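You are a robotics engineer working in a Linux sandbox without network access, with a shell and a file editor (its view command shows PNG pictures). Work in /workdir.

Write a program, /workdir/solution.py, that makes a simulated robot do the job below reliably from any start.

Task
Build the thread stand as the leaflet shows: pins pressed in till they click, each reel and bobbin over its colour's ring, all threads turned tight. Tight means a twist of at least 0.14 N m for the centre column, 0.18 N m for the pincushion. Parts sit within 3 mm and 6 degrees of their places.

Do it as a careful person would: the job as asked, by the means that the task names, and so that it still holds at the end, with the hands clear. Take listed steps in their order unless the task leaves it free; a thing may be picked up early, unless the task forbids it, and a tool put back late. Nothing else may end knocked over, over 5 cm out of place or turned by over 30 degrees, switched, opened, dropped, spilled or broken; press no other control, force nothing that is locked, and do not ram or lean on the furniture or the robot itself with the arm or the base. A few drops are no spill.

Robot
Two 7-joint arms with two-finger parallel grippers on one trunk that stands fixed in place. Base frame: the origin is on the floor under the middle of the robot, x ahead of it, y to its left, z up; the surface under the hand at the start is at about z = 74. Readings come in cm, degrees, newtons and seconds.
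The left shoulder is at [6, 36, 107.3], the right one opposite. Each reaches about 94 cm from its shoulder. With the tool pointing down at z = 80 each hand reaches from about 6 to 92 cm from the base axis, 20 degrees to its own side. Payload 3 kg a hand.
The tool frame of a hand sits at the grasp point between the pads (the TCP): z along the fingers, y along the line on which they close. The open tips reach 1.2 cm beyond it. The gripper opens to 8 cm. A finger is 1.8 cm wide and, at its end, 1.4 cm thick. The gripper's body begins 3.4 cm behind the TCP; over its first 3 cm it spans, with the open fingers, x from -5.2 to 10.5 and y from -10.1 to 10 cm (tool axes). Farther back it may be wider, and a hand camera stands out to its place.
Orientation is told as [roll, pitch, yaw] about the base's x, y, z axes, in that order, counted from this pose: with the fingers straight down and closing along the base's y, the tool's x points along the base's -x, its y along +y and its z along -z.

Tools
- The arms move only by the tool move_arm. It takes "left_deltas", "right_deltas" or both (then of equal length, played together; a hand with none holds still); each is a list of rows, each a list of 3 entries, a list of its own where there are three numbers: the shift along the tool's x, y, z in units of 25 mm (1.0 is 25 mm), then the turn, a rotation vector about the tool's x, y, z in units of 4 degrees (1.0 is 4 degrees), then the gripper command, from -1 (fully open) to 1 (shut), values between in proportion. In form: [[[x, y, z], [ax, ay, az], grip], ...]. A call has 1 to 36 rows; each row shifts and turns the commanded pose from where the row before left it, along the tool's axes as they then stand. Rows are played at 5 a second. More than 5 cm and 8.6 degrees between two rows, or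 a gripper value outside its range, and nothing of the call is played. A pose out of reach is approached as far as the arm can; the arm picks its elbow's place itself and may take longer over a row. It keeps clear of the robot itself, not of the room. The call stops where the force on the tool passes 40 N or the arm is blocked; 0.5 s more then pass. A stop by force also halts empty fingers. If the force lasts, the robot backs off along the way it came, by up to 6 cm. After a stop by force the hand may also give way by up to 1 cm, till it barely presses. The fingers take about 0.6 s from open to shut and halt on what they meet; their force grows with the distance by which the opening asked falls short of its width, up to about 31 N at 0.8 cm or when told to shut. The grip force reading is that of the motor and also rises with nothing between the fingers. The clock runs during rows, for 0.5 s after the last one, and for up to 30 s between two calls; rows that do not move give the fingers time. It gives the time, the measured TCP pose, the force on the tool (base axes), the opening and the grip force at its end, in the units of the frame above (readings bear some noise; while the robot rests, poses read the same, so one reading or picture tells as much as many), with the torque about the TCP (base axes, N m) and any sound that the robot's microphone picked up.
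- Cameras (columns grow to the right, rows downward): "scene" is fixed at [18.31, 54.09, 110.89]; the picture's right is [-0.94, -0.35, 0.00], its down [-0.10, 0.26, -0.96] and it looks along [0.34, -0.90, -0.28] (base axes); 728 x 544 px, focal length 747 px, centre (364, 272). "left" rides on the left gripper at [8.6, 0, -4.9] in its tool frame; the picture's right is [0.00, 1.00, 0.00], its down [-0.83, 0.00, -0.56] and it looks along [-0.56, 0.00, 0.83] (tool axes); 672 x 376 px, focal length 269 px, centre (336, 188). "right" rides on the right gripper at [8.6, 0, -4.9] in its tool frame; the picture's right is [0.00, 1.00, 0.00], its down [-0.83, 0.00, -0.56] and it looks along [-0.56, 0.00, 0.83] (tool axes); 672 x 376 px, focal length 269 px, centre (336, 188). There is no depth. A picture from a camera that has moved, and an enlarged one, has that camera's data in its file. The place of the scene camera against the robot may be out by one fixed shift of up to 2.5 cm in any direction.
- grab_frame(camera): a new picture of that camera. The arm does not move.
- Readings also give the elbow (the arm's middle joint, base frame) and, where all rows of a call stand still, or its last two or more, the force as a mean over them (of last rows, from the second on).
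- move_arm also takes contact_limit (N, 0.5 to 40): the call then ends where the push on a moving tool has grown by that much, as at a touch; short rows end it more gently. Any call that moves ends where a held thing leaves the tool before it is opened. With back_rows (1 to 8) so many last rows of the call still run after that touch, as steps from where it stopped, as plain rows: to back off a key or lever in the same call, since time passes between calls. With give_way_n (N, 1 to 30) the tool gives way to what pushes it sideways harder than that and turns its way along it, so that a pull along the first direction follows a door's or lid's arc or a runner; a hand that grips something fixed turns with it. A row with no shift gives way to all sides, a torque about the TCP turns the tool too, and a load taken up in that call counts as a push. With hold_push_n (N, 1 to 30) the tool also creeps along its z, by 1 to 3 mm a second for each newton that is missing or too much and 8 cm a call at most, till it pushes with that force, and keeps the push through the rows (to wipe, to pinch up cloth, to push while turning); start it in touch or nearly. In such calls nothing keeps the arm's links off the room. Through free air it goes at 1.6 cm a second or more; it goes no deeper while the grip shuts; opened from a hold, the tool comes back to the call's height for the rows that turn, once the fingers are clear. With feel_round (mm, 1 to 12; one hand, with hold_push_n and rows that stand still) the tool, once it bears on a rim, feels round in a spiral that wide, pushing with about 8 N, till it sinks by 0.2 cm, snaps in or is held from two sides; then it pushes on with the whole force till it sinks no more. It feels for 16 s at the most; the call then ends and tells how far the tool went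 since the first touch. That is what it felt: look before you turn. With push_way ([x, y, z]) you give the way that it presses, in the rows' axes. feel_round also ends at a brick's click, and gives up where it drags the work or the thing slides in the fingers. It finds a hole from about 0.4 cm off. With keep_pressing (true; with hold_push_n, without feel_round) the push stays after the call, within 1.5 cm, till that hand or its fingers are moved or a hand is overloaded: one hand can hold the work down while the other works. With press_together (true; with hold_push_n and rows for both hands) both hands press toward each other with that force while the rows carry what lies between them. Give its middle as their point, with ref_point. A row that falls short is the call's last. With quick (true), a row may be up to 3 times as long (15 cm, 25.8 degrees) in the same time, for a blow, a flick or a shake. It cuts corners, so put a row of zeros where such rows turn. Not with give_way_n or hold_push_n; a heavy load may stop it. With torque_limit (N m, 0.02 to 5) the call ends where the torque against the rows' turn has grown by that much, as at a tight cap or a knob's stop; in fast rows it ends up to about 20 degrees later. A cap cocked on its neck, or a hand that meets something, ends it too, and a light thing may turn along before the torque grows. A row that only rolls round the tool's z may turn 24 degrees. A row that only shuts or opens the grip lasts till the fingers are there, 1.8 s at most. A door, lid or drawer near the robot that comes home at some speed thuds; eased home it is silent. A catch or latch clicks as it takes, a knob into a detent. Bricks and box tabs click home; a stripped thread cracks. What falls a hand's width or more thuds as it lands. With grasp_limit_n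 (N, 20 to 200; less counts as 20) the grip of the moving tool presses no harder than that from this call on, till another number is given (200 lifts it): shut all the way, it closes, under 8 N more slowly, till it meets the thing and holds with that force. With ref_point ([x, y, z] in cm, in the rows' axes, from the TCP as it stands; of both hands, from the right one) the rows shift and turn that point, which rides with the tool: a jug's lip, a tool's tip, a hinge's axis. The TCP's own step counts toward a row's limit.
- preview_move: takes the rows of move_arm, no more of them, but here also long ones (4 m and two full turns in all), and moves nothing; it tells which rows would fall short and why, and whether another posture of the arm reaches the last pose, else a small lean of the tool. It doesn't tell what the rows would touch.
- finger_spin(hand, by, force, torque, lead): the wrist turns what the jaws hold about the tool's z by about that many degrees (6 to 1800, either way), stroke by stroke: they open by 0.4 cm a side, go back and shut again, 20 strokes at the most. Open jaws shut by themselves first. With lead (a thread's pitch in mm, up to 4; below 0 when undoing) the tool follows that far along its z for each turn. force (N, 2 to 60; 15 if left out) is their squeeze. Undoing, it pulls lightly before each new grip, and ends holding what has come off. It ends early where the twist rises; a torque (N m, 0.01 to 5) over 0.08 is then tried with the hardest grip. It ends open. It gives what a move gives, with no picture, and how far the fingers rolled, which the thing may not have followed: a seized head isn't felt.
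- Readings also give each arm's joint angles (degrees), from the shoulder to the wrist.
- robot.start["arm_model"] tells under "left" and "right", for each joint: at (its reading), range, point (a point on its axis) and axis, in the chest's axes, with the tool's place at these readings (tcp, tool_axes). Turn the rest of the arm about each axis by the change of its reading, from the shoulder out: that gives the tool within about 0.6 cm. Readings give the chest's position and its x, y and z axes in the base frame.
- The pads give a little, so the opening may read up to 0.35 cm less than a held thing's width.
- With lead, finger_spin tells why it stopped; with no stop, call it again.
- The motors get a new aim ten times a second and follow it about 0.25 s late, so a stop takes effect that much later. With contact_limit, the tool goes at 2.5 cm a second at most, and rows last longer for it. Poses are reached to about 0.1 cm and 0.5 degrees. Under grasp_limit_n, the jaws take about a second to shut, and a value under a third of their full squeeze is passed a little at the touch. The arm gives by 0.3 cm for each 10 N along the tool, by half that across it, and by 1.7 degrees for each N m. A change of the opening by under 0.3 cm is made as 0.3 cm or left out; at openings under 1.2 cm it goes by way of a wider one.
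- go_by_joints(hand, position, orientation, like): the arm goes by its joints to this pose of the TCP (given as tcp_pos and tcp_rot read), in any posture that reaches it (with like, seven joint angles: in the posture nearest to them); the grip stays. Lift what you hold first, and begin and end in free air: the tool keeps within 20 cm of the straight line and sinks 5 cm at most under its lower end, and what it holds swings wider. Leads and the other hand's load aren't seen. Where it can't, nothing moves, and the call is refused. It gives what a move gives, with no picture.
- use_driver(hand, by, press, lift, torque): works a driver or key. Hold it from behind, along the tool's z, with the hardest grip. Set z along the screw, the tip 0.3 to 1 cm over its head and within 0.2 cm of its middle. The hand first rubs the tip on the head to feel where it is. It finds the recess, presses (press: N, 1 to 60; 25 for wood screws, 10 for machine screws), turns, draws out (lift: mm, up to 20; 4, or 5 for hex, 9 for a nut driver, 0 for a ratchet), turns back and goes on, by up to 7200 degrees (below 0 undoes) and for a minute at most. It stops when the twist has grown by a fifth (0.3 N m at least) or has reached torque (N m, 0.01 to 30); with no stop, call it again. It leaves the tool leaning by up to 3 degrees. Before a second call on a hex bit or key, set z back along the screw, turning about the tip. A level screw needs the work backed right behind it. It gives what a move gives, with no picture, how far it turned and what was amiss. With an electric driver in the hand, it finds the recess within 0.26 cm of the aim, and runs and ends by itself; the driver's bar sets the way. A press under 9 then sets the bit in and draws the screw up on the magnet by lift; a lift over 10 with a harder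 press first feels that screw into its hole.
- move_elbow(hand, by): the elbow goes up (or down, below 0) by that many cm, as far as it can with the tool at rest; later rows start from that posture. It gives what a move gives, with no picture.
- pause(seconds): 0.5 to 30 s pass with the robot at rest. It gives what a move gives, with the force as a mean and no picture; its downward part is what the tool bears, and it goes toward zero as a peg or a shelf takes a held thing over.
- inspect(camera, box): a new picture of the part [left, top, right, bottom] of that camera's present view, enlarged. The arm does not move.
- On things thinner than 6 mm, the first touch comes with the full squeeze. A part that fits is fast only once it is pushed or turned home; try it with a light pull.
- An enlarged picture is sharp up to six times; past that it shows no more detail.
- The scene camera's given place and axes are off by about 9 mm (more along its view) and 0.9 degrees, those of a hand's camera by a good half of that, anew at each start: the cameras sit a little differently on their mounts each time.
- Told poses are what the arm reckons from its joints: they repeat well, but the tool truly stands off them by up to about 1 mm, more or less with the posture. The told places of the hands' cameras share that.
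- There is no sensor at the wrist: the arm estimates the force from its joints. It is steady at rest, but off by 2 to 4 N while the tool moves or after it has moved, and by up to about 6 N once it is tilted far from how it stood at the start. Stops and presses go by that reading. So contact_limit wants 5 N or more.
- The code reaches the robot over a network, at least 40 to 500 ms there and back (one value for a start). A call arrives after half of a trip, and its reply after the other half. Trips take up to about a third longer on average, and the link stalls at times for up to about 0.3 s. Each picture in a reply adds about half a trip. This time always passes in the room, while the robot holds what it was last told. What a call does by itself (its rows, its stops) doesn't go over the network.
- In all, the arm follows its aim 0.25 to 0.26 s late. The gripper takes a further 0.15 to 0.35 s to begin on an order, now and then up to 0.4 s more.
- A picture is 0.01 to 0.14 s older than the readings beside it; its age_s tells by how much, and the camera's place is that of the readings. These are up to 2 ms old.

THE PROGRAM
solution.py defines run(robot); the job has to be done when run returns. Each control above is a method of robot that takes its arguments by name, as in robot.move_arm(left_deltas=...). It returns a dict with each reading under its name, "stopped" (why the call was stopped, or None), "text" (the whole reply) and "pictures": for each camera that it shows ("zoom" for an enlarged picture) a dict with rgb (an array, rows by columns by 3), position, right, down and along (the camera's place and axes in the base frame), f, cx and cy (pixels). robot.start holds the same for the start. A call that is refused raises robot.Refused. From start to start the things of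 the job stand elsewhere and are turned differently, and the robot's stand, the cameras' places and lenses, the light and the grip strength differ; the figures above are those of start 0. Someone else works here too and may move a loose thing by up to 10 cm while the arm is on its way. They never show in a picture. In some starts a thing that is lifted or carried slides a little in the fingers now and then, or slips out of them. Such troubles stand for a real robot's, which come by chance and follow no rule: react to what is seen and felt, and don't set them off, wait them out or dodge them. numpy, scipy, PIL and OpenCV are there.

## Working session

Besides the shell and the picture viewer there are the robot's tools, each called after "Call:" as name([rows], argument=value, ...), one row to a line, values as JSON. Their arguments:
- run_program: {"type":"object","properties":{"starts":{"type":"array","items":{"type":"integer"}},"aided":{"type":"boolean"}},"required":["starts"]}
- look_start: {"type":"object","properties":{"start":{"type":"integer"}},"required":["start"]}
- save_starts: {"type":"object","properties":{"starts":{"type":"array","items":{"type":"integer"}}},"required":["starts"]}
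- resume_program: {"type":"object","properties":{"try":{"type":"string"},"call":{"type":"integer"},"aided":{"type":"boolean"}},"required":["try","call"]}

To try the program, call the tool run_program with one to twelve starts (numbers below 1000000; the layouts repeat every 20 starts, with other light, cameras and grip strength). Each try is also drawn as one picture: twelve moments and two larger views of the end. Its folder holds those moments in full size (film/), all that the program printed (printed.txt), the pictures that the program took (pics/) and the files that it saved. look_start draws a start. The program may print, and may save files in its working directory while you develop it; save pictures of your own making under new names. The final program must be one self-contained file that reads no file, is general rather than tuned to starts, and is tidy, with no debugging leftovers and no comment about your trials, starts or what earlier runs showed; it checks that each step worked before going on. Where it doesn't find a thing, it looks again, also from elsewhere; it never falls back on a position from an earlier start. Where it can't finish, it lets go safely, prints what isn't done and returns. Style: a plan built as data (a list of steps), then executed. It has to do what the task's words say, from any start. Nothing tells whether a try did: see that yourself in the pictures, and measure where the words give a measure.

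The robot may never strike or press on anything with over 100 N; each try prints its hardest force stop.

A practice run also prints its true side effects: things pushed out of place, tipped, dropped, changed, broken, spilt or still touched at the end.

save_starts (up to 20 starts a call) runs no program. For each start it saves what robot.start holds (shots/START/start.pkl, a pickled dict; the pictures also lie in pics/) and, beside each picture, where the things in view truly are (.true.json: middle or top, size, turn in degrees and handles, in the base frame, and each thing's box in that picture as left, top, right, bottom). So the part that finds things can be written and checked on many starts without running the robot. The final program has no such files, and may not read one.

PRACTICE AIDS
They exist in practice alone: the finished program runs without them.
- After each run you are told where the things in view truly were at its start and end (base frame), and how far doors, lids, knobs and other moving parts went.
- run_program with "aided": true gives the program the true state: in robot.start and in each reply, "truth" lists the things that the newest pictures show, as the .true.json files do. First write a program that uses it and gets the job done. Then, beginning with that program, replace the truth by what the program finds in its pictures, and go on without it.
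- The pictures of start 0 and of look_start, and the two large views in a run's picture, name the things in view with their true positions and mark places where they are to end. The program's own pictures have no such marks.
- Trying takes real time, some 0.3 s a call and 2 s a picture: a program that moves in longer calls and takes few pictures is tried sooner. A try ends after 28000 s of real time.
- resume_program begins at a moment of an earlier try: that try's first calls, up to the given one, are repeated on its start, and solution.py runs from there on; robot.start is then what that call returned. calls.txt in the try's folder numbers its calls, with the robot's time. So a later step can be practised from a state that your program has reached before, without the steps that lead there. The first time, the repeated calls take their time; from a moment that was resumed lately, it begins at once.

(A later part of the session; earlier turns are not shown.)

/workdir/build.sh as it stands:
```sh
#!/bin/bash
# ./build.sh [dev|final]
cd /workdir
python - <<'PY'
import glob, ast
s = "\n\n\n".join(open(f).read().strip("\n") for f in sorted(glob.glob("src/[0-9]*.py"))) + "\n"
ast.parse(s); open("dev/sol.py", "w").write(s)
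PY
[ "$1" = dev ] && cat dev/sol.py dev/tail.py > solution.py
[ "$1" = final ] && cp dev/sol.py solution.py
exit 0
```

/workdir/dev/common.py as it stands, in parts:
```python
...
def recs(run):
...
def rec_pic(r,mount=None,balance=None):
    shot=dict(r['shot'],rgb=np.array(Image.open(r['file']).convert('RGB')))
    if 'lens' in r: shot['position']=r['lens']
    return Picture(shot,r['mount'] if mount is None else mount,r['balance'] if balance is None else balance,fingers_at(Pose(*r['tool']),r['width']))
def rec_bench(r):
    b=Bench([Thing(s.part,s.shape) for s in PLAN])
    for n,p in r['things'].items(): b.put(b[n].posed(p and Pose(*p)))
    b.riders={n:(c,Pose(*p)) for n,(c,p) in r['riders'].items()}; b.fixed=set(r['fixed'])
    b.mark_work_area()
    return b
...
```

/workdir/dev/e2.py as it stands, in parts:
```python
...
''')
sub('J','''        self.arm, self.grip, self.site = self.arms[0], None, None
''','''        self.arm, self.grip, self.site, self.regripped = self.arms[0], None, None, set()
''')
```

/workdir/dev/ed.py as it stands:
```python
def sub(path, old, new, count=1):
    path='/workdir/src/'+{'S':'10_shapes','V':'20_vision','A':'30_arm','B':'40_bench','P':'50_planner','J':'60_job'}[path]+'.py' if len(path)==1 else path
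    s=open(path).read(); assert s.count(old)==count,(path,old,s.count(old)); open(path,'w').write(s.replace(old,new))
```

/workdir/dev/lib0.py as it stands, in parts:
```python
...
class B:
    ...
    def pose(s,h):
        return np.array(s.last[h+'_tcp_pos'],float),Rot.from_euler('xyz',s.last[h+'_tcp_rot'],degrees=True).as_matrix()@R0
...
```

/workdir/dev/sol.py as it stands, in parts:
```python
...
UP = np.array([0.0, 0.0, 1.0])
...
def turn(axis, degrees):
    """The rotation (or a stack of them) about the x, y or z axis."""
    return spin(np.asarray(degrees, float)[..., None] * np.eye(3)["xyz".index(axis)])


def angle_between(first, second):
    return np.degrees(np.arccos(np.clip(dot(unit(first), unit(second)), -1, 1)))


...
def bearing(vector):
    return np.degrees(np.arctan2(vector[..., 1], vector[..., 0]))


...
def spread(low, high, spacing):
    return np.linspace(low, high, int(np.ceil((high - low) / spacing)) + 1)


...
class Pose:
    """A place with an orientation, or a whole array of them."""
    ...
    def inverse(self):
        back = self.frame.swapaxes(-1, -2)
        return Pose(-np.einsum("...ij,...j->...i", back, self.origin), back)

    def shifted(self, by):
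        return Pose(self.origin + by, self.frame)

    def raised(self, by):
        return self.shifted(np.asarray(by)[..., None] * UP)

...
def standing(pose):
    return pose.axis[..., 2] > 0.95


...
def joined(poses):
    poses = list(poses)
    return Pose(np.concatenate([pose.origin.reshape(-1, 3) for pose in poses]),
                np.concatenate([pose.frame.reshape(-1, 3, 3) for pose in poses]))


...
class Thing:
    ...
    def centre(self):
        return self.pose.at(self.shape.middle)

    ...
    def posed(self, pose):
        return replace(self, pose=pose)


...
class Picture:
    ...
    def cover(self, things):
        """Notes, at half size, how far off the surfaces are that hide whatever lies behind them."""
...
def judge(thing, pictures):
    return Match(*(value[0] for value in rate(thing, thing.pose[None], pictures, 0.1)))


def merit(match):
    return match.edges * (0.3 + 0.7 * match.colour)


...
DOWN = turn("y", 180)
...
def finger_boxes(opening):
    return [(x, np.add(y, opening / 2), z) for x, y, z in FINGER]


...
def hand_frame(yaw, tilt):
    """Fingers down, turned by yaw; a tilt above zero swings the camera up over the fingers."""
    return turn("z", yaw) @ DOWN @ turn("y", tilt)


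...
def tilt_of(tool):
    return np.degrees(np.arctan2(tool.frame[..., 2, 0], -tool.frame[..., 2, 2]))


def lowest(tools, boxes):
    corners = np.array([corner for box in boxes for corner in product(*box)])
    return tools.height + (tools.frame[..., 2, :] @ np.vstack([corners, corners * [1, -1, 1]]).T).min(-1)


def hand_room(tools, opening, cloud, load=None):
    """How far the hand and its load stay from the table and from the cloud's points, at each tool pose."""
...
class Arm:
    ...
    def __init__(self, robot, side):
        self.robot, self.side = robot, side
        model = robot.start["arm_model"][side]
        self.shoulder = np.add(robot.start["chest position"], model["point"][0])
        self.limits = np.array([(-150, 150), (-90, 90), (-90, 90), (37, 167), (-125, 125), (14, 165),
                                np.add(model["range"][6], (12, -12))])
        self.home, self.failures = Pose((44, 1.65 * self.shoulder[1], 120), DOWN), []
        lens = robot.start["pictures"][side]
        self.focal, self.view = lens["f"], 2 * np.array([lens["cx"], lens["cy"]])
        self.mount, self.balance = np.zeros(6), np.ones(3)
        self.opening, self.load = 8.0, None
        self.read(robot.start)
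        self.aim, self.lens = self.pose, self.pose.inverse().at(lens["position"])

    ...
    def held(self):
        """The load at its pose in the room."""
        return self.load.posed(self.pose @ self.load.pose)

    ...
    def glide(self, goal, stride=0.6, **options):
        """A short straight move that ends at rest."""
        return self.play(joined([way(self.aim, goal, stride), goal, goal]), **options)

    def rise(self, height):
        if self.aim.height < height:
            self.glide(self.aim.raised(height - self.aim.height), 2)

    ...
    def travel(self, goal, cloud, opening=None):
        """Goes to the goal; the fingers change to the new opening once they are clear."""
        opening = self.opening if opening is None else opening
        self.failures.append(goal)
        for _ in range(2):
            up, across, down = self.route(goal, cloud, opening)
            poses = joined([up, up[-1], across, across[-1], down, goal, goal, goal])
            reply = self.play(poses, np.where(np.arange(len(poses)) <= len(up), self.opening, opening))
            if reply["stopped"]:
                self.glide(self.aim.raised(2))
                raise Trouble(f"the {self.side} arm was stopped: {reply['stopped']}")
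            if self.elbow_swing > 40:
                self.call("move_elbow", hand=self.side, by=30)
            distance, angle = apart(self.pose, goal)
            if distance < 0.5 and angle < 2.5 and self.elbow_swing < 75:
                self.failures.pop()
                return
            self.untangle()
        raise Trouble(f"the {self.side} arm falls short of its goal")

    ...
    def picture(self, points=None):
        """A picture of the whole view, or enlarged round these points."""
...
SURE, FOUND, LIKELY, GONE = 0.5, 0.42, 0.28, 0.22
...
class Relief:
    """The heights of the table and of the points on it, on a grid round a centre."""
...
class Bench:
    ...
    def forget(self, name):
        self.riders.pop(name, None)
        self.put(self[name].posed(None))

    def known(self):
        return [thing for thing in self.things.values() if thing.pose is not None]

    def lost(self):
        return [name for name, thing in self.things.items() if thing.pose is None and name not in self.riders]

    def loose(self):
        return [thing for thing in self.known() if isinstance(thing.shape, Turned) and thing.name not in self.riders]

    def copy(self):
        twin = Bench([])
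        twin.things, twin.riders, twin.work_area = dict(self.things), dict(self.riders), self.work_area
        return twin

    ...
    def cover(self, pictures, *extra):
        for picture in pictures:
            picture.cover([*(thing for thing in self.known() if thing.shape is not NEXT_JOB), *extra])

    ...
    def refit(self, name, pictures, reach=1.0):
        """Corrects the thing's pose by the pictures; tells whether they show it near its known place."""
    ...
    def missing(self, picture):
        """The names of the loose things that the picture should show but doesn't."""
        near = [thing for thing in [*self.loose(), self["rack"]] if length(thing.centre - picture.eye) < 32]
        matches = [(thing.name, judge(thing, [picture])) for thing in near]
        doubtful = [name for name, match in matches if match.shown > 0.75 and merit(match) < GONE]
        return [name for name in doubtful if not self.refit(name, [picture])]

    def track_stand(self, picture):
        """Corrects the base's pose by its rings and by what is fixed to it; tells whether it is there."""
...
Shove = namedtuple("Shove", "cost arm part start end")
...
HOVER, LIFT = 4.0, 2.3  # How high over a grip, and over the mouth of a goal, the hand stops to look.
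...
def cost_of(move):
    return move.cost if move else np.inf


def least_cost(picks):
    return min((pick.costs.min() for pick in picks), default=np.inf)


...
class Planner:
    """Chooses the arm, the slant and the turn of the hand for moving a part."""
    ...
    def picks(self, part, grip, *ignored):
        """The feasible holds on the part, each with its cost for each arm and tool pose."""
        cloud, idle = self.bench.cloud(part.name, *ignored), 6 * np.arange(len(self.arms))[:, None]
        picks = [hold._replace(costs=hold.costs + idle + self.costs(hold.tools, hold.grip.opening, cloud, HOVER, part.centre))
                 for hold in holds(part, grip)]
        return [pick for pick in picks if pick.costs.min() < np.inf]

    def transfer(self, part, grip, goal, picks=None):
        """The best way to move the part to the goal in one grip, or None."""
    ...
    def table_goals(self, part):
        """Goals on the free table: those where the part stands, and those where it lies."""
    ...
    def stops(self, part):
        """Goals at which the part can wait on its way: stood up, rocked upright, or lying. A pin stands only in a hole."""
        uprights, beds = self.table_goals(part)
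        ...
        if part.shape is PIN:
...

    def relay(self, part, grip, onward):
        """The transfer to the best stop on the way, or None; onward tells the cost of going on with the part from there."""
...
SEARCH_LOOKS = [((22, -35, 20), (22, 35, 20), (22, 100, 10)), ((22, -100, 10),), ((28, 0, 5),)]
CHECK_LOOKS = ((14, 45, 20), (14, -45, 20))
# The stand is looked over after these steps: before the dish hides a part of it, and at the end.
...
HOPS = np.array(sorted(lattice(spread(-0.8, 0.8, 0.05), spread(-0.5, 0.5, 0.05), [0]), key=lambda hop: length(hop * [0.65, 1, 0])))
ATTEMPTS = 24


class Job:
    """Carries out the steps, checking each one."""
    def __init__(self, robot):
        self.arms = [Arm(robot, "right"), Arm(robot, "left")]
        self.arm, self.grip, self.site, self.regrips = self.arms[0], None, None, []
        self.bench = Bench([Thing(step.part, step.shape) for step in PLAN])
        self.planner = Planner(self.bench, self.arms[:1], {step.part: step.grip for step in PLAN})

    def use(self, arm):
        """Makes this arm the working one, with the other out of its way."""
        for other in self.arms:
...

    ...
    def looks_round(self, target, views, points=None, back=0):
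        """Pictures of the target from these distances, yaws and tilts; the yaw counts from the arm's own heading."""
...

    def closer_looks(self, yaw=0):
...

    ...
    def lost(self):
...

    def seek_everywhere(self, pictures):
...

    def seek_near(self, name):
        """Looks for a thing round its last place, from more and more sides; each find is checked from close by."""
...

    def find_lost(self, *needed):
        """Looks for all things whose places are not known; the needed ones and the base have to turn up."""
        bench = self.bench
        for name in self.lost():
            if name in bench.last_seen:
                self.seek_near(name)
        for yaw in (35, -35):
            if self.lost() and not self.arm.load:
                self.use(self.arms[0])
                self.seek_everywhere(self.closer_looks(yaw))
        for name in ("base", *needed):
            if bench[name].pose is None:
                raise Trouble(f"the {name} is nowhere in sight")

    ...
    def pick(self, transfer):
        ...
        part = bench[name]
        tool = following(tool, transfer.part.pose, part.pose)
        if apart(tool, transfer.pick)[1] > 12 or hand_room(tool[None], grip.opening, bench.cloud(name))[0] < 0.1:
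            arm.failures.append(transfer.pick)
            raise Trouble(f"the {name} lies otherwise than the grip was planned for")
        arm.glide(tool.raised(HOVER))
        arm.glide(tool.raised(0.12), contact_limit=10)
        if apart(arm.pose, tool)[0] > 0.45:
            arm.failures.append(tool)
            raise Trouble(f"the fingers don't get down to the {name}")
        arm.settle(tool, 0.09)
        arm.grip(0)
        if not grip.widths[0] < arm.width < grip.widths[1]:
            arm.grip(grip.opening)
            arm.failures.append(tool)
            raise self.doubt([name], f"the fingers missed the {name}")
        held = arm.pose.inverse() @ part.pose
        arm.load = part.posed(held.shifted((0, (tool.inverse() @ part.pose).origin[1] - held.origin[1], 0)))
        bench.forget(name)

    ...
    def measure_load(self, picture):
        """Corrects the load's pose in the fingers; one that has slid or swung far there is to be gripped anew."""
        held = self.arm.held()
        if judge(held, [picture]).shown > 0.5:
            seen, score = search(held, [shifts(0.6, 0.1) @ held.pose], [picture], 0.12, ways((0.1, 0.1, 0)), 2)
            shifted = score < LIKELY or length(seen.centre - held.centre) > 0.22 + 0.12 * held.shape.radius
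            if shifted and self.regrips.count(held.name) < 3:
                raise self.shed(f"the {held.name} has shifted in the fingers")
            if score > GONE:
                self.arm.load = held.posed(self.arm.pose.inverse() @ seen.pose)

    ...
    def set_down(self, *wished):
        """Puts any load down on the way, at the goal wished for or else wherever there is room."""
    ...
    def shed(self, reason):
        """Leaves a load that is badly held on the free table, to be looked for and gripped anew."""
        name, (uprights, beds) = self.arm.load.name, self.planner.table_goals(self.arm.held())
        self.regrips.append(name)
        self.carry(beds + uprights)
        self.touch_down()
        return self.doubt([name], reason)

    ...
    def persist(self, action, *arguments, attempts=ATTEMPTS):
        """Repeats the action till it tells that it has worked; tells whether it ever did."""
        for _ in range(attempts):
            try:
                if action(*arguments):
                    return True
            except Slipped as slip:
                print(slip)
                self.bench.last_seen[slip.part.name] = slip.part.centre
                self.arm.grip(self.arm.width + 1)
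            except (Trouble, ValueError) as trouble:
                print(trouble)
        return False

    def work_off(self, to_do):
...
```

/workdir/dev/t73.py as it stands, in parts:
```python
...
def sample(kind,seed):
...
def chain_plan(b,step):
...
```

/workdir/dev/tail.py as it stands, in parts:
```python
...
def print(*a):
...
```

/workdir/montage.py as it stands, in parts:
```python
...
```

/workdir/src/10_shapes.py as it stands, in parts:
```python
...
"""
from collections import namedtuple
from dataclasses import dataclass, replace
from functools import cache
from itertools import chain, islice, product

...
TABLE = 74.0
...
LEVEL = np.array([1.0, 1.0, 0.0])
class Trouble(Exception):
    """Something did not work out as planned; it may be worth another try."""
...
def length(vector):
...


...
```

View /workdir/pics/a.png

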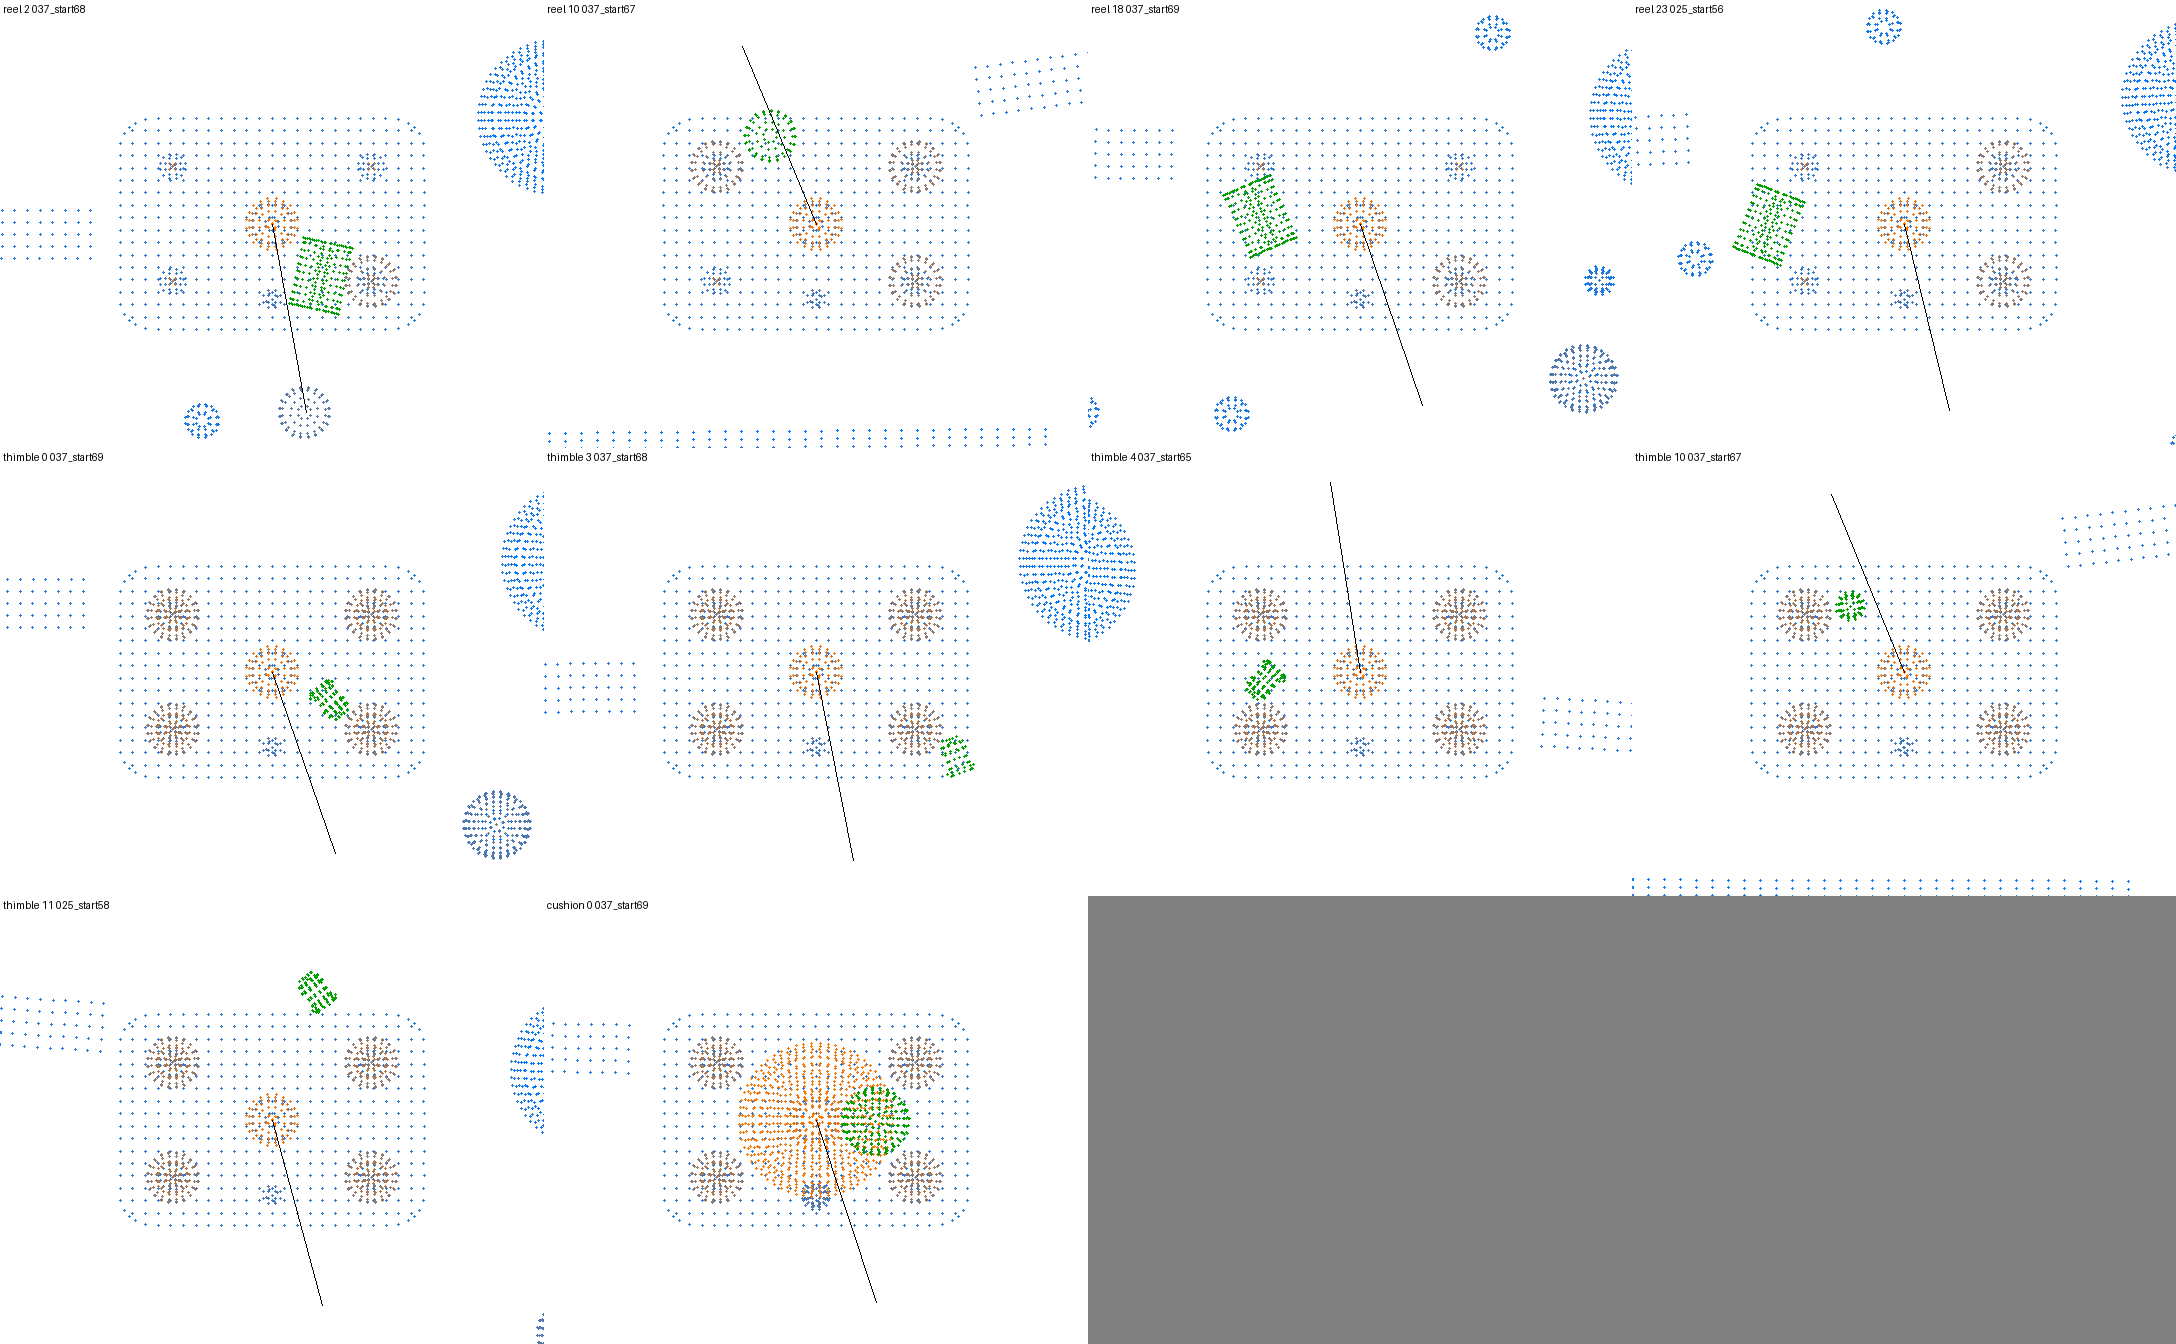

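```bash
cd /workdir/dev && cat > t75.py <<'E'
from t73 import *
import sol
def pushers(part, way):
    skin = part.skin
    low, high = skin[:, 2].min(), skin[:, 2].max()
    for yaw, tilt, tips in product(bearing(way) + np.arange(0, 360, 30), (0, 22, -22, 45), {low + 0.3, high - 0.6}):
        tool = Pose(part.centre, hand_frame(yaw, tilt))
        tools = tool.raised(tips - lowest(tool, finger_boxes(0))).shifted(-np.outer(spread(0.5, 9, 0.25), way))
        yield tools[np.flatnonzero(hand_room(tools, 0, skin) < 0.2).max(initial=0) + 1:][:1]
def shove(self, part, grip, *ignored):
    cloud, best = self.bench.cloud(part.name, *ignored), None
    relief, work_area = Relief(cloud, part.centre, 7, 0.25), cKDTree(self.bench.work_area)
    landing = relief.landing((0.8 * part.shape.skin - 0.8 * part.shape.middle) @ part.pose.frame.T)
    headings = bearing(part.pose.axis) + np.arange(0, 360, 30)
    for way in turn("z", headings)[..., 0]:
      starts=None
      for distance in (1.5,3,6):
        steps = np.outer(spread(0, distance, 0.75), way)
        heights = landing[tuple(np.round(steps[:, :2] / relief.cell + relief.count // 2).astype(int).T)]
        there = part.posed(part.pose.shifted(steps[-1]))
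        inside, outside = work_area.query([part.centre[:2], there.centre[:2]])[0]
        if heights[1:].max() > part.centre[2] + 0.1 or outside > max(inside, 4): break
        starts = starts or joined(pushers(part, way))
        costs = np.max([self.costs(starts.shifted(step), 0, cloud, HOVER, part.centre) for step in steps[::2]], 0)
        if costs.min(initial=np.inf)==np.inf: break
        there=there.posed(there.pose.raised(min(0,heights[-1]-heights[0])*(heights[-1]<heights[0]-1)))
        pc=least_cost(self.picks(there, grip, *ignored))
        if VERB: print('   way',round(float(bearing(way))),distance,round(costs.min(),1),round(pc,1))
        arm, start = np.unravel_index(costs.argmin(), costs.shape)
        cost = costs.min() + pc + distance / 3
        if cost < cost_of(best):
            best = Shove(cost, self.arms[arm], there, starts[start], starts[start].shifted(steps[-1]))
    return best
Planner.shove=shove; VERB=1
for kind,seed in eval(sys.argv[1]):
    b,step,run=sample(kind,seed); p=b[step.part]
    print(kind,seed,run[-2:],p.centre,f'lean{angle_between(p.pose.axis,UP):.0f}',chain_plan(b,step),flush=True)
E
export OMP_NUM_THREADS=1 OPENBLAS_NUM_THREADS=1; (timeout 560 python t75.py "[('bobbin',k) for k in (3,7,8,15,16,20)]" > o_b.txt 2>&1 &); timeout 560 python t75.py "[('reel',2),('reel',10),('reel',18),('reel',23),('thimble',0),('thimble',3),('thimble',4),('thimble',10),('thimble',11)]"; cat o_b.txt
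```

```text
   way -12 1.5 3.0 inf
   way -12 1.5 3.0 inf
reel 2 68 [ 61.9 -27.9  77.8] lean90  | yellow reel r c1.7 t0 sl0 ->up (8s) FAIL (8s)
   way 0 1.5 1.2 4.8
   way 0 3 2.0 inf
   way 30 1.5 1.2 inf
   way 30 3 2.1 11.4
   way 60 1.5 3.7 4.0
   way 60 3 3.8 4.2
   way 60 6 3.8 4.4
   way -150 1.5 2.7 2.3
   way -150 3 3.2 1.1
   way -150 6 3.2 1.0
   way -120 1.5 1.7 2.5
   way -120 3 1.9 1.6
   way -120 6 3.7 1.1
reel 10 67 [ 60.7 -21.7  78.3] lean0  | SHOVE l c4.5 (18s) | r c3.4 t0 sl0 ->seat (0s)
   way -126 1.5 1.8 inf
   way -126 3 2.5 inf
   way -96 1.5 1.4 inf
   way -66 1.5 1.4 inf
   way -66 3 1.9 inf
   way -36 1.5 2.5 inf
reel 18 69 [ 50.7 -14.   77.8] lean90  FAIL (25s)
   way -174 1.5 1.5 4.9
   way -174 3 1.5 4.8
   way -144 1.5 0.9 inf
   way -114 1.5 0.8 inf
   way -114 3 1.1 inf
   way -84 1.5 0.7 inf
   way -84 3 1.0 inf
   way -54 1.5 0.8 inf
   way -24 1.5 1.2 inf
   way 6 1.5 2.4 5.1
   way 6 3 2.4 4.5
   way 6 6 2.5 3.0
   way 66 1.5 2.7 4.1
   way 66 3 2.7 3.4
   way 66 6 2.7 2.5
   way 96 1.5 3.0 4.2
   way 96 3 3.0 4.4
   way 96 6 3.0 3.1
reel 23 56 [ 54.  -18.3  77.8] lean90  | SHOVE r c6.9 (34s) | r c6.2 t40 sl90 PINCH ->bed (22s) | r c3.7 t45 sl45 ->seat (1s)
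thimble 0 69 [ 48.4 -23.9  77. ] lean95  FAIL (6s)
   way 140 1.5 2.2 inf
   way -10 1.5 2.0 inf
   way -10 3 3.7 inf
thimble 3 68 [ 59.9 -33.5  77. ] lean90  FAIL (10s)
thimble 4 65 [ 58. -31.  77.] lean95  FAIL (8s)
thimble 10 67 [ 61.9 -22.3  77.3] lean0  FAIL (7s)
   way 100 1.5 3.0 inf
thimble 11 58 [ 62.6 -21.7  74.8] lean95  FAIL (7s)
   way 30 1.5 3.7 inf
bobbin 3 68 [ 59.6 -29.   76.8] lean0  FAIL (10s)
   way 110 1.5 3.1 inf
   way 110 3 3.1 inf
   way 140 1.5 1.8 inf
   way 170 1.5 1.3 inf
   way -160 1.5 1.3 inf
   way -130 1.5 1.2 inf
   way -100 1.5 1.4 inf
   way -100 3 1.4 inf
   way -70 1.5 3.7 inf
   way -70 3 3.7 inf
   way -70 6 3.7 3.7
bobbin 7 70 [ 65.3 -18.6  75. ] lean90  | SHOVE r c9.4 (22s) | r c6.1 t12 sl78 ->bed (19s) | l c12.6 t-25 sl65 ->seat (2s)
   way -150 1.5 3.3 inf
   way -120 1.5 4.1 inf
bobbin 8 65 [ 62.8 -20.9  76.8] lean0  FAIL (10s)
bobbin 15 70 [ 60.2 -18.9  76.8] lean0  FAIL (10s)
   way 110 1.5 2.8 inf
   way 140 1.5 2.4 inf
   way 170 1.5 3.1 inf
   way -160 1.5 2.7 inf
   way -130 1.5 3.1 inf
bobbin 16 68 [ 70.6 -23.2  77.2] lean90  FAIL (20s)
   way 150 1.5 4.4 inf
bobbin 20 69 [ 52.6 -18.7  76.8] lean0  FAIL (8s)
```

```bash
cd /workdir/dev && sed -e '/^for kind,seed in eval/,$d' t75.py > t76.py && cat >> t76.py <<'E'
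VERB=0
for kind,seed in eval(sys.argv[1]):
    b,step,run=sample(kind,seed); p=b[step.part]
    for n in list(b.riders):
        if ('reel' in n or 'bobbin' in n) and length((b[n].centre-p.centre)*LEVEL)<7: b.forget(n)
    print(kind,seed,run[-2:],p.centre,f'lean{angle_between(p.pose.axis,UP):.0f}',chain_plan(b,step),flush=True)
E
export OMP_NUM_THREADS=1 OPENBLAS_NUM_THREADS=1; (timeout 560 python t76.py "[('bobbin',k) for k in (3,8,15,16,20)]" > o_b.txt 2>&1 &); timeout 560 python t76.py "[('reel',2),('thimble',0),('thimble',3),('thimble',4),('thimble',10),('thimble',11)]"; cat o_b.txt; cd ..; grep -l "slipped" runs/0[012]*/printed.txt | wc -l;  ls runs | wc -l; grep -B1 -h "slipped out" runs/01*/printed.txt runs/02[0-4]*/printed.txt | grep "left the tool" | cut -c1-140 | head -50
```

```text
reel 2 68 [ 61.9 -27.9  77.8] lean90  | yellow reel r c1.5 t0 sl0 ->up (16s) FAIL (18s)
thimble 0 69 [ 48.4 -23.9  77. ] lean95  FAIL (15s)
thimble 3 68 [ 59.9 -33.5  77. ] lean90  | r c8.6 t30 sl120 ->bed (12s) | r c5.6 t-17 sl78 ->rock (9s) | l c12.3 t45 sl45 ->seat (1s)
thimble 4 65 [ 58. -31.  77.] lean95  FAIL (16s)
thimble 10 67 [ 61.9 -22.3  77.3] lean0  FAIL (13s)
thimble 11 58 [ 62.6 -21.7  74.8] lean95  FAIL (8s)
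bobbin 3 68 [ 59.6 -29.   76.8] lean0  | l c14.4 t45 sl45 ->seat (0s)
bobbin 8 65 [ 62.8 -20.9  76.8] lean0  FAIL (15s)
bobbin 15 70 [ 60.2 -18.9  76.8] lean0  FAIL (16s)
bobbin 16 68 [ 70.6 -23.2  77.2] lean90  | r c8.5 t-35 sl55 ->seat (2s)
bobbin 20 69 [ 52.6 -18.7  76.8] lean0  FAIL (12s)
12
93
   41 t148 r move_a36  [63.74 -16.68 81.59] [-0.2 -25.1 79.5] F[1 1 -1] w0.00 J[-10 34 27 120 25 20 -91] stopped in row 5 (right hand): the 
   60 t204 r move_a36  [62.16 -26.14 83.77] [0.0 0.0 68.0] F[2 2 1] w0.00 J[-8 26 18 123 -14 33 -48] stopped in row 14 (right hand): the hel
```

```bash
cd /workdir/dev && cat > e92.py <<'E'
from ed import sub
sub('B','''        twin.things, twin.riders, twin.work_area = dict(self.things), dict(self.riders), self.work_area
''','''        twin.things, twin.riders, twin.fixed, twin.work_area = dict(self.things), dict(self.riders), set(self.fixed), self.work_area
''')
sub('B','''        """The names of the loose things that the picture should show but doesn't."""
        near = [thing for thing in [*self.loose(), self["rack"]] if length(thing.centre - picture.eye) < 32]
        matches = [(thing.name, judge(thing, [picture])) for thing in near]
        doubtful = [name for name, match in matches if match.shown > 0.75 and merit(match) < GONE]
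        return [name for name in doubtful if not self.refit(name, [picture])]
''','''        """The names of the movable things that the picture should show but doesn't."""
        near = [thing for thing in self.known() if thing in [*self.loose(), self["rack"]] and length(thing.centre - picture.eye) < 32]
        matches = [(thing.name, judge(thing, [picture])) for thing in near]
        doubtful = [name for name, match in matches if match.shown > 0.75 and merit(match) < GONE]
        return [name for name in doubtful if not self.refit(name, [picture])] + ["base"] * (not self.copy().track_stand(picture))
''')
sub('A','''        self.home, self.failures = Pose((44, 1.65 * self.shoulder[1], 120), DOWN), []
''','''        self.home, self.failures, self.bumps = Pose((44, 1.65 * self.shoulder[1], 120), DOWN), [], []
''')
sub('A','''            if reply["stopped"]:
                self.glide(self.aim.raised(2))
''','''            if reply["stopped"]:
                self.bumps.append(self.pose.origin)
                self.glide(self.aim.raised(2))
''')
sub('J','''            arm.failures.append(tool)
            raise Trouble(f"the fingers don't get down to the {name}")
''','''            arm.failures.append(tool)
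            arm.bumps.append(tool.origin)
            raise Trouble(f"the fingers don't get down to the {name}")
''')
sub('J','''    def find_lost(self, *needed):
        """Looks for all things whose places are not known; the needed ones and the base have to turn up."""
        bench = self.bench
        for name in self.lost():
            if name in bench.last_seen:
                self.seek_near(name)
        for yaw in (35, -35):
            if self.lost() and not self.arm.load:
                self.use(self.arms[0])
                self.seek_everywhere(self.closer_looks(yaw))
''','''    def check_round(self, place):
        """Looks round a place where the hand met something, and forgets the things that are no longer where they were."""
        self.arm.rise(TABLE + 22)
        pictures = self.looks_round(place * LEVEL + TABLE * UP, SEARCH_LOOKS[0], back=4)
        for name in {name for picture in pictures for name in self.bench.missing(picture)}:
            self.bench.forget(name)

    def find_lost(self, *needed):
        """Looks for all things whose places are not known; the needed ones and the base have to turn up."""
        bench = self.bench
        while self.arm.bumps and bench["base"].pose is not None:
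            self.check_round(self.arm.bumps.pop())
        for name in self.lost():
            if name in bench.last_seen:
                self.seek_near(name)
        for _ in range(2):
            if self.lost() and not self.arm.load:
                self.use(self.arms[0])
                self.seek_everywhere(self.closer_looks(next(self.search_yaws)))
''')
sub('J','''        self.arm, self.grip, self.site, self.regrips = self.arms[0], None, None, []
''','''        self.arm, self.grip, self.site = self.arms[0], None, None
        self.regrips, self.search_yaws = Counter(), cycle(SEARCH_YAWS)
''')
sub('J','self.regrips.count(held.name) < 3','self.regrips[held.name] < 3')
sub('J','self.regrips.append(name)','self.regrips[name] += 1')
sub('J','''CHECK_LOOKS = ''','''SEARCH_YAWS = (35, -35, 90, -90, 0, 140)
CHECK_LOOKS = ''')
sub('S','from collections import namedtuple','from collections import Counter, namedtuple')
sub('S','import chain, islice, product','import chain, cycle, islice, product')
sub('J','ATTEMPTS = 24\n','ATTEMPTS, REPEATS = 24, 8  # How often a step is tried, and how often it may fail in the same way.\n')
sub('J','''        for _ in range(attempts):
            try:
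''','''        troubles = Counter()
        while attempts and REPEATS not in troubles.values():
            attempts -= 1
            try:
''')
sub('J','''                print(trouble)
        return False''','''                print(trouble)
                troubles[str(trouble)] += 1
        return False''')
E
python e92.py && cd .. && ./build.sh && cat > dev/t77.py <<'E'
# false alarms of the base check in pick pictures
from common import *
for run in [d.split('/')[-2] for d in sorted(glob.glob('/workdir/runs/0[23][1578]_*/recs.pkl'))][int(sys.argv[1])::2]:
    RR=recs(run); n=0; out=[]
    for k,r in RR.items():
        if not r['tag'].startswith('pick') or not r['file']: continue
        b=rec_bench(r); p=rec_pic(r); b.cover([p]); n+=1
        if not b.copy().track_stand(p): out.append((k,np.round(judge(b['base'],[p]),2).tolist()))
    print(run,n,out,flush=True)
E
cd dev; export OMP_NUM_THREADS=1 OPENBLAS_NUM_THREADS=1; (python t77.py 0 > o0.txt 2>&1 &) ; python t77.py 1; sleep 20; cat o0.txt
```

```text
025_start57 18 []
025_start59 19 []
025_start61 17 []
031_start63 18 []
031_start66 19 []
031_start80 21 []
037_start65 19 []
037_start68 18 []
037_start70 19 []
038_start12 25 []
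038_start14 25 []
038_start16 22 []
025_start56 18 []
025_start58 19 []
025_start60 15 []
031_start62 18 []
031_start64 19 []
031_start79 22 []
035_start79 3 []
037_start67 17 []
037_start69 19 []
037_start71 17 []
038_start13 26 []
038_start15 21 []
038_start17 9 [(36, [-0.05, 0.32, 0.46]), (40, [0.12, 0.32, 0.5]), (44, [0.1, 0.32, 0.5]), (48, [-0.05, 0.36, 0.45]), (54, [0.09, 0.29, 0.55]), (58, [0.03, 0.23, 0.45]), (62, [-0.01, 0.32, 0.5]), (66, [-0.01, 0.32, 0.5]), (70, [0.04, 0.23, 0.45])]
```

```bash
cd /workdir && cat > dev/rock.py <<'E'


# ================= DEV: topple and rock upright
def _run(robot):
    job = Job(robot); b = job.bench
    job.persist(job.survey, attempts=2); job.persist(job.enlist_left_arm, attempts=2); pl = job.planner
    def report(tag, name):
        believed = b[name].pose; b.forget(name); job.find_lost(name)
        print(f'## {tag} {name[:12]} off {length((believed.origin - b[name].pose.origin)):.2f} lean {angle_between(b[name].pose.axis, UP):.0f}')
    def topple(name):
        part = b[name]
        if not standing(part.pose): return True
        picks = pl.picks(part, pl.grips[name])
        ts = [pl.transfer(part, pl.grips[name], g._replace(lean=22), picks) for g in pl.table_goals(part)[1][:12]]
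        t = min(ts, key=cost_of)
        if not t: print('## no topple', name); return True
        job.pick(t); job.set_down(t.goal); report('toppled', name); return True
    def rock(name):
        job.find_lost(name); part = b[name]
        if standing(part.pose): return True
        picks = pl.picks(part, pl.grips[name])
        if name == 'centre column': picks = [p for p in picks if abs(p.slant) > 50]
        t = min((pl.transfer(part, pl.grips[name], g, picks) for g in pl.stops(part)[1][:5]), key=cost_of)
        if not t:
            t = pl.relay(part, pl.grips[name], lambda there: 1 if standing(there.pose) else np.inf)
            if not t: print('## no rock', name); return True
            job.pick(t); job.set_down(t.goal); report('relayed', name); return False
        print(f'## rock {name[:12]} {t.arm.side} tilt {tilt_of(t.pick):.0f} slant {angle_between((t.pick.inverse() @ t.part.pose).axis, -UP):.0f} lean {t.goal.lean:.0f}')
        job.pick(t); job.set_down(t.goal); report('rocked', name); return False
    for name in ('green reel', 'thimble', 'pincushion', 'blue bobbin', 'centre column', 'red reel', 'yellow bobbin'):
        job.persist(topple, name, attempts=2); job.persist(rock, name, attempts=5)
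    job.persist(job.withdraw, attempts=2)
E
./build.sh && cat dev/sol.py dev/tail.py dev/rock.py > solution.py
```

```text
(no output)
```

Call:
run_program(starts=[3,8], aided=true)

```text
start 3: the program ran to its end; ended at 1202 s after 360 calls; force stops 0; side effects: rs column on the floor; picture: runs/039_start3/film.png
truly, at the start (base frame, cm): stand base middle [66.2, -29.0, 75.8], turned 160.0 degrees; red reel middle [54.2, 0.4, 76.1], turned 13.0 degrees; red bobbin middle [50.0, -16.1, 74.6], turned -89.0 degrees; yellow reel middle [70.8, 6.2, 76.1], turned -172.0 degrees; yellow bobbin middle [58.2, -6.3, 74.6], turned -121.0 degrees; blue reel middle [48.4, -1.0, 76.1], turned 29.0 degrees; blue bobbin middle [57.9, -14.8, 74.6], turned 146.0 degrees; green reel middle [44.9, -22.5, 76.1], turned 7.0 degrees; green bobbin middle [51.0, -30.9, 74.6], turned 27.0 degrees; thimble middle [70.8, -45.2, 75.1], turned -140.0 degrees; button dish middle [59.2, -46.6, 74.9], turned -180.0 degrees; reel pin middle [64.5, -1.5, 78.4], turned 90.0 degrees; reel pin middle [64.5, -6.5, 78.4], turned 90.0 degrees; reel pin middle [64.5, -11.5, 78.4], turned 90.0 degrees; reel pin middle [64.5, -16.5, 78.4], turned 90.0 degrees; centre column middle [55.2, -59.2, 75.6], turned 11.0 degrees
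truly, at the end (base frame, cm): stand base middle [66.2, -29.0, 75.8], turned 160.0 degrees; red reel middle [51.0, -9.0, 76.1], turned -35.0 degrees; red bobbin middle [50.0, -16.1, 74.6], turned -89.0 degrees; yellow reel middle [70.8, 6.2, 76.1], turned -172.0 degrees; yellow bobbin middle [58.2, -6.3, 74.6], turned -121.0 degrees; blue reel middle [48.4, -1.0, 76.1], turned 29.0 degrees; blue bobbin middle [50.9, -23.6, 74.6], turned 117.0 degrees; green reel middle [62.6, -38.8, 76.1], turned 52.0 degrees; green bobbin middle [51.0, -30.9, 74.6], turned 27.0 degrees; thimble middle [69.6, -43.1, 75.1], turned -147.0 degrees; button dish middle [59.2, -46.6, 74.9], turned -180.0 degrees; reel pin middle [64.5, -1.5, 78.4], turned 90.0 degrees; reel pin middle [64.5, -6.5, 78.4], turned 90.0 degrees; reel pin middle [64.5, -11.5, 78.4], turned 90.0 degrees; reel pin middle [64.5, -16.5, 78.4], turned 90.0 degrees; centre column middle [36.3, -56.9, 1.6], turned -126.0 degrees
56 ## toppled green reel off 0.69 lean 90
56 ## rock green reel right tilt 45 slant 45 lean 24
78 ## rocked green reel off 0.58 lean 0
100 ## toppled thimble off 1.14 lean 95
100 ## rock thimble right tilt 40 slant 55 lean 26
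121 ## rocked thimble off 0.26 lean 0
142 ## toppled pincushion off 0.48 lean 90
142 ## rock pincushion right tilt 45 slant 45 lean 19
163 ## rocked pincushion off 0.17 lean 0
185 ## toppled blue bobbin off 0.19 lean 98
185 ## rock blue bobbin right tilt -20 slant 78 lean 37
206 ## rocked blue bobbin off 0.26 lean 0
206 ## rock centre colum right tilt 35 slant 55 lean 13
208 !! the centre column lies otherwise than the grip was planned for
208 ## rock centre colum right tilt 35 slant 55 lean 13
211 !! the centre column lies otherwise than the grip was planned for
211 ## rock centre colum right tilt 35 slant 55 lean 13
213 !! the centre column lies otherwise than the grip was planned for
213 ## rock centre colum right tilt -12 slant 78 lean 13
257 !! the centre column is nowhere in sight
293 !! the centre column is nowhere in sight
338 ## toppled red reel off 3.64 lean 90
338 ## rock red reel right tilt 35 slant 55 lean 24
358 ## rocked red reel off 0.52 lean 0
358 ## no topple yellow bobbin
360 === END calls 360 wall 918

start 8: the program ran to its end; ended at 1080 s after 332 calls; force stops 0; side effects: none; picture: runs/039_start8/film.png
truly, at the start (base frame, cm): stand base middle [65.2, -24.8, 75.8], turned -90.0 degrees; red reel middle [72.3, 2.6, 76.1], turned 5.0 degrees; red bobbin middle [59.4, -46.6, 74.6], turned -86.0 degrees; yellow reel middle [53.4, -26.9, 76.1], turned -112.0 degrees; yellow bobbin middle [52.9, -20.5, 74.6], turned -111.0 degrees; blue reel middle [50.3, 9.7, 76.1], turned -122.0 degrees; blue bobbin middle [45.9, -24.2, 74.6], turned 77.0 degrees; green reel middle [60.0, -3.5, 76.1], turned 15.0 degrees; green bobbin middle [46.2, -14.4, 74.6], turned 35.0 degrees; thimble middle [50.8, -55.1, 75.1], turned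 147.0 degrees; button dish middle [72.0, -42.5, 74.9], turned 177.0 degrees; reel pin middle [64.5, 3.5, 78.4], turned 90.0 degrees; reel pin middle [64.5, -1.5, 78.4], turned 90.0 degrees; reel pin middle [64.5, -6.5, 78.4], turned 90.0 degrees; reel pin middle [64.5, -11.5, 78.4], turned 90.0 degrees; centre column middle [53.6, -45.9, 75.6], turned 94.0 degrees
truly, at the end (base frame, cm): stand base middle [65.2, -24.8, 75.8], turned -90.0 degrees; red reel middle [51.5, -14.2, 76.1], turned 161.0 degrees; red bobbin middle [59.4, -46.6, 74.6], turned -86.0 degrees; yellow reel middle [53.4, -26.9, 76.1], turned -112.0 degrees; yellow bobbin middle [52.9, -20.5, 74.6], turned -111.0 degrees; blue reel middle [50.3, 9.7, 76.1], turned -122.0 degrees; blue bobbin middle [46.2, -21.2, 74.6], turned 68.0 degrees; green reel middle [49.8, -4.2, 76.1], turned -175.0 degrees; green bobbin middle [46.2, -14.4, 74.6], turned 35.0 degrees; thimble middle [46.4, -38.7, 75.1], turned -42.0 degrees; button dish middle [72.0, -42.5, 74.9], turned 177.0 degrees; reel pin middle [64.5, 3.5, 78.4], turned 90.0 degrees; reel pin middle [64.5, -1.5, 78.4], turned 90.0 degrees; reel pin middle [64.5, -6.5, 78.4], turned 90.0 degrees; reel pin middle [64.5, -11.5, 78.4], turned 90.0 degrees; centre column middle [54.0, -39.2, 75.6], turned -171.0 degrees
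57 ## toppled green reel off 0.99 lean 90
57 ## rock green reel right tilt 35 slant 55 lean 24
78 ## rocked green reel off 1.03 lean 0
99 ## toppled thimble off 1.23 lean 84
99 ## rock thimble right tilt -19 slant 65 lean 26
119 ## rocked thimble off 0.29 lean 0
161 ## toppled pincushion off 5.49 lean 90
161 ## rock pincushion right tilt 35 slant 55 lean 19
163 !! not in the expected place: centre column
175 ## rock pincushion right tilt -12 slant 78 lean 19
199 ## rocked pincushion off 0.23 lean 0
219 ## toppled blue bobbin off 0.23 lean 90
219 ## rock blue bobbin right tilt -25 slant 65 lean 37
240 ## rocked blue bobbin off 0.03 lean 0
240 ## rock centre colum right tilt 35 slant 55 lean 13
242 !! the centre column lies otherwise than the grip was planned for
242 ## rock centre colum right tilt 35 slant 55 lean 13
244 !! the centre column lies otherwise than the grip was planned for
244 ## rock centre colum right tilt 35 slant 55 lean 13
246 !! the centre column lies otherwise than the grip was planned for
246 ## rock centre colum right tilt -25 slant 65 lean 13
266 ## rocked centre colum off 11.49 lean 90
287 ## relayed centre colum off 1.02 lean 90
308 ## toppled red reel off 3.23 lean 90
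308 ## rock red reel right tilt -25 slant 65 lean 24
329 ## rocked red reel off 1.19 lean 0
329 ## no topple yellow bobbin
332 === END calls 332 wall 814
```

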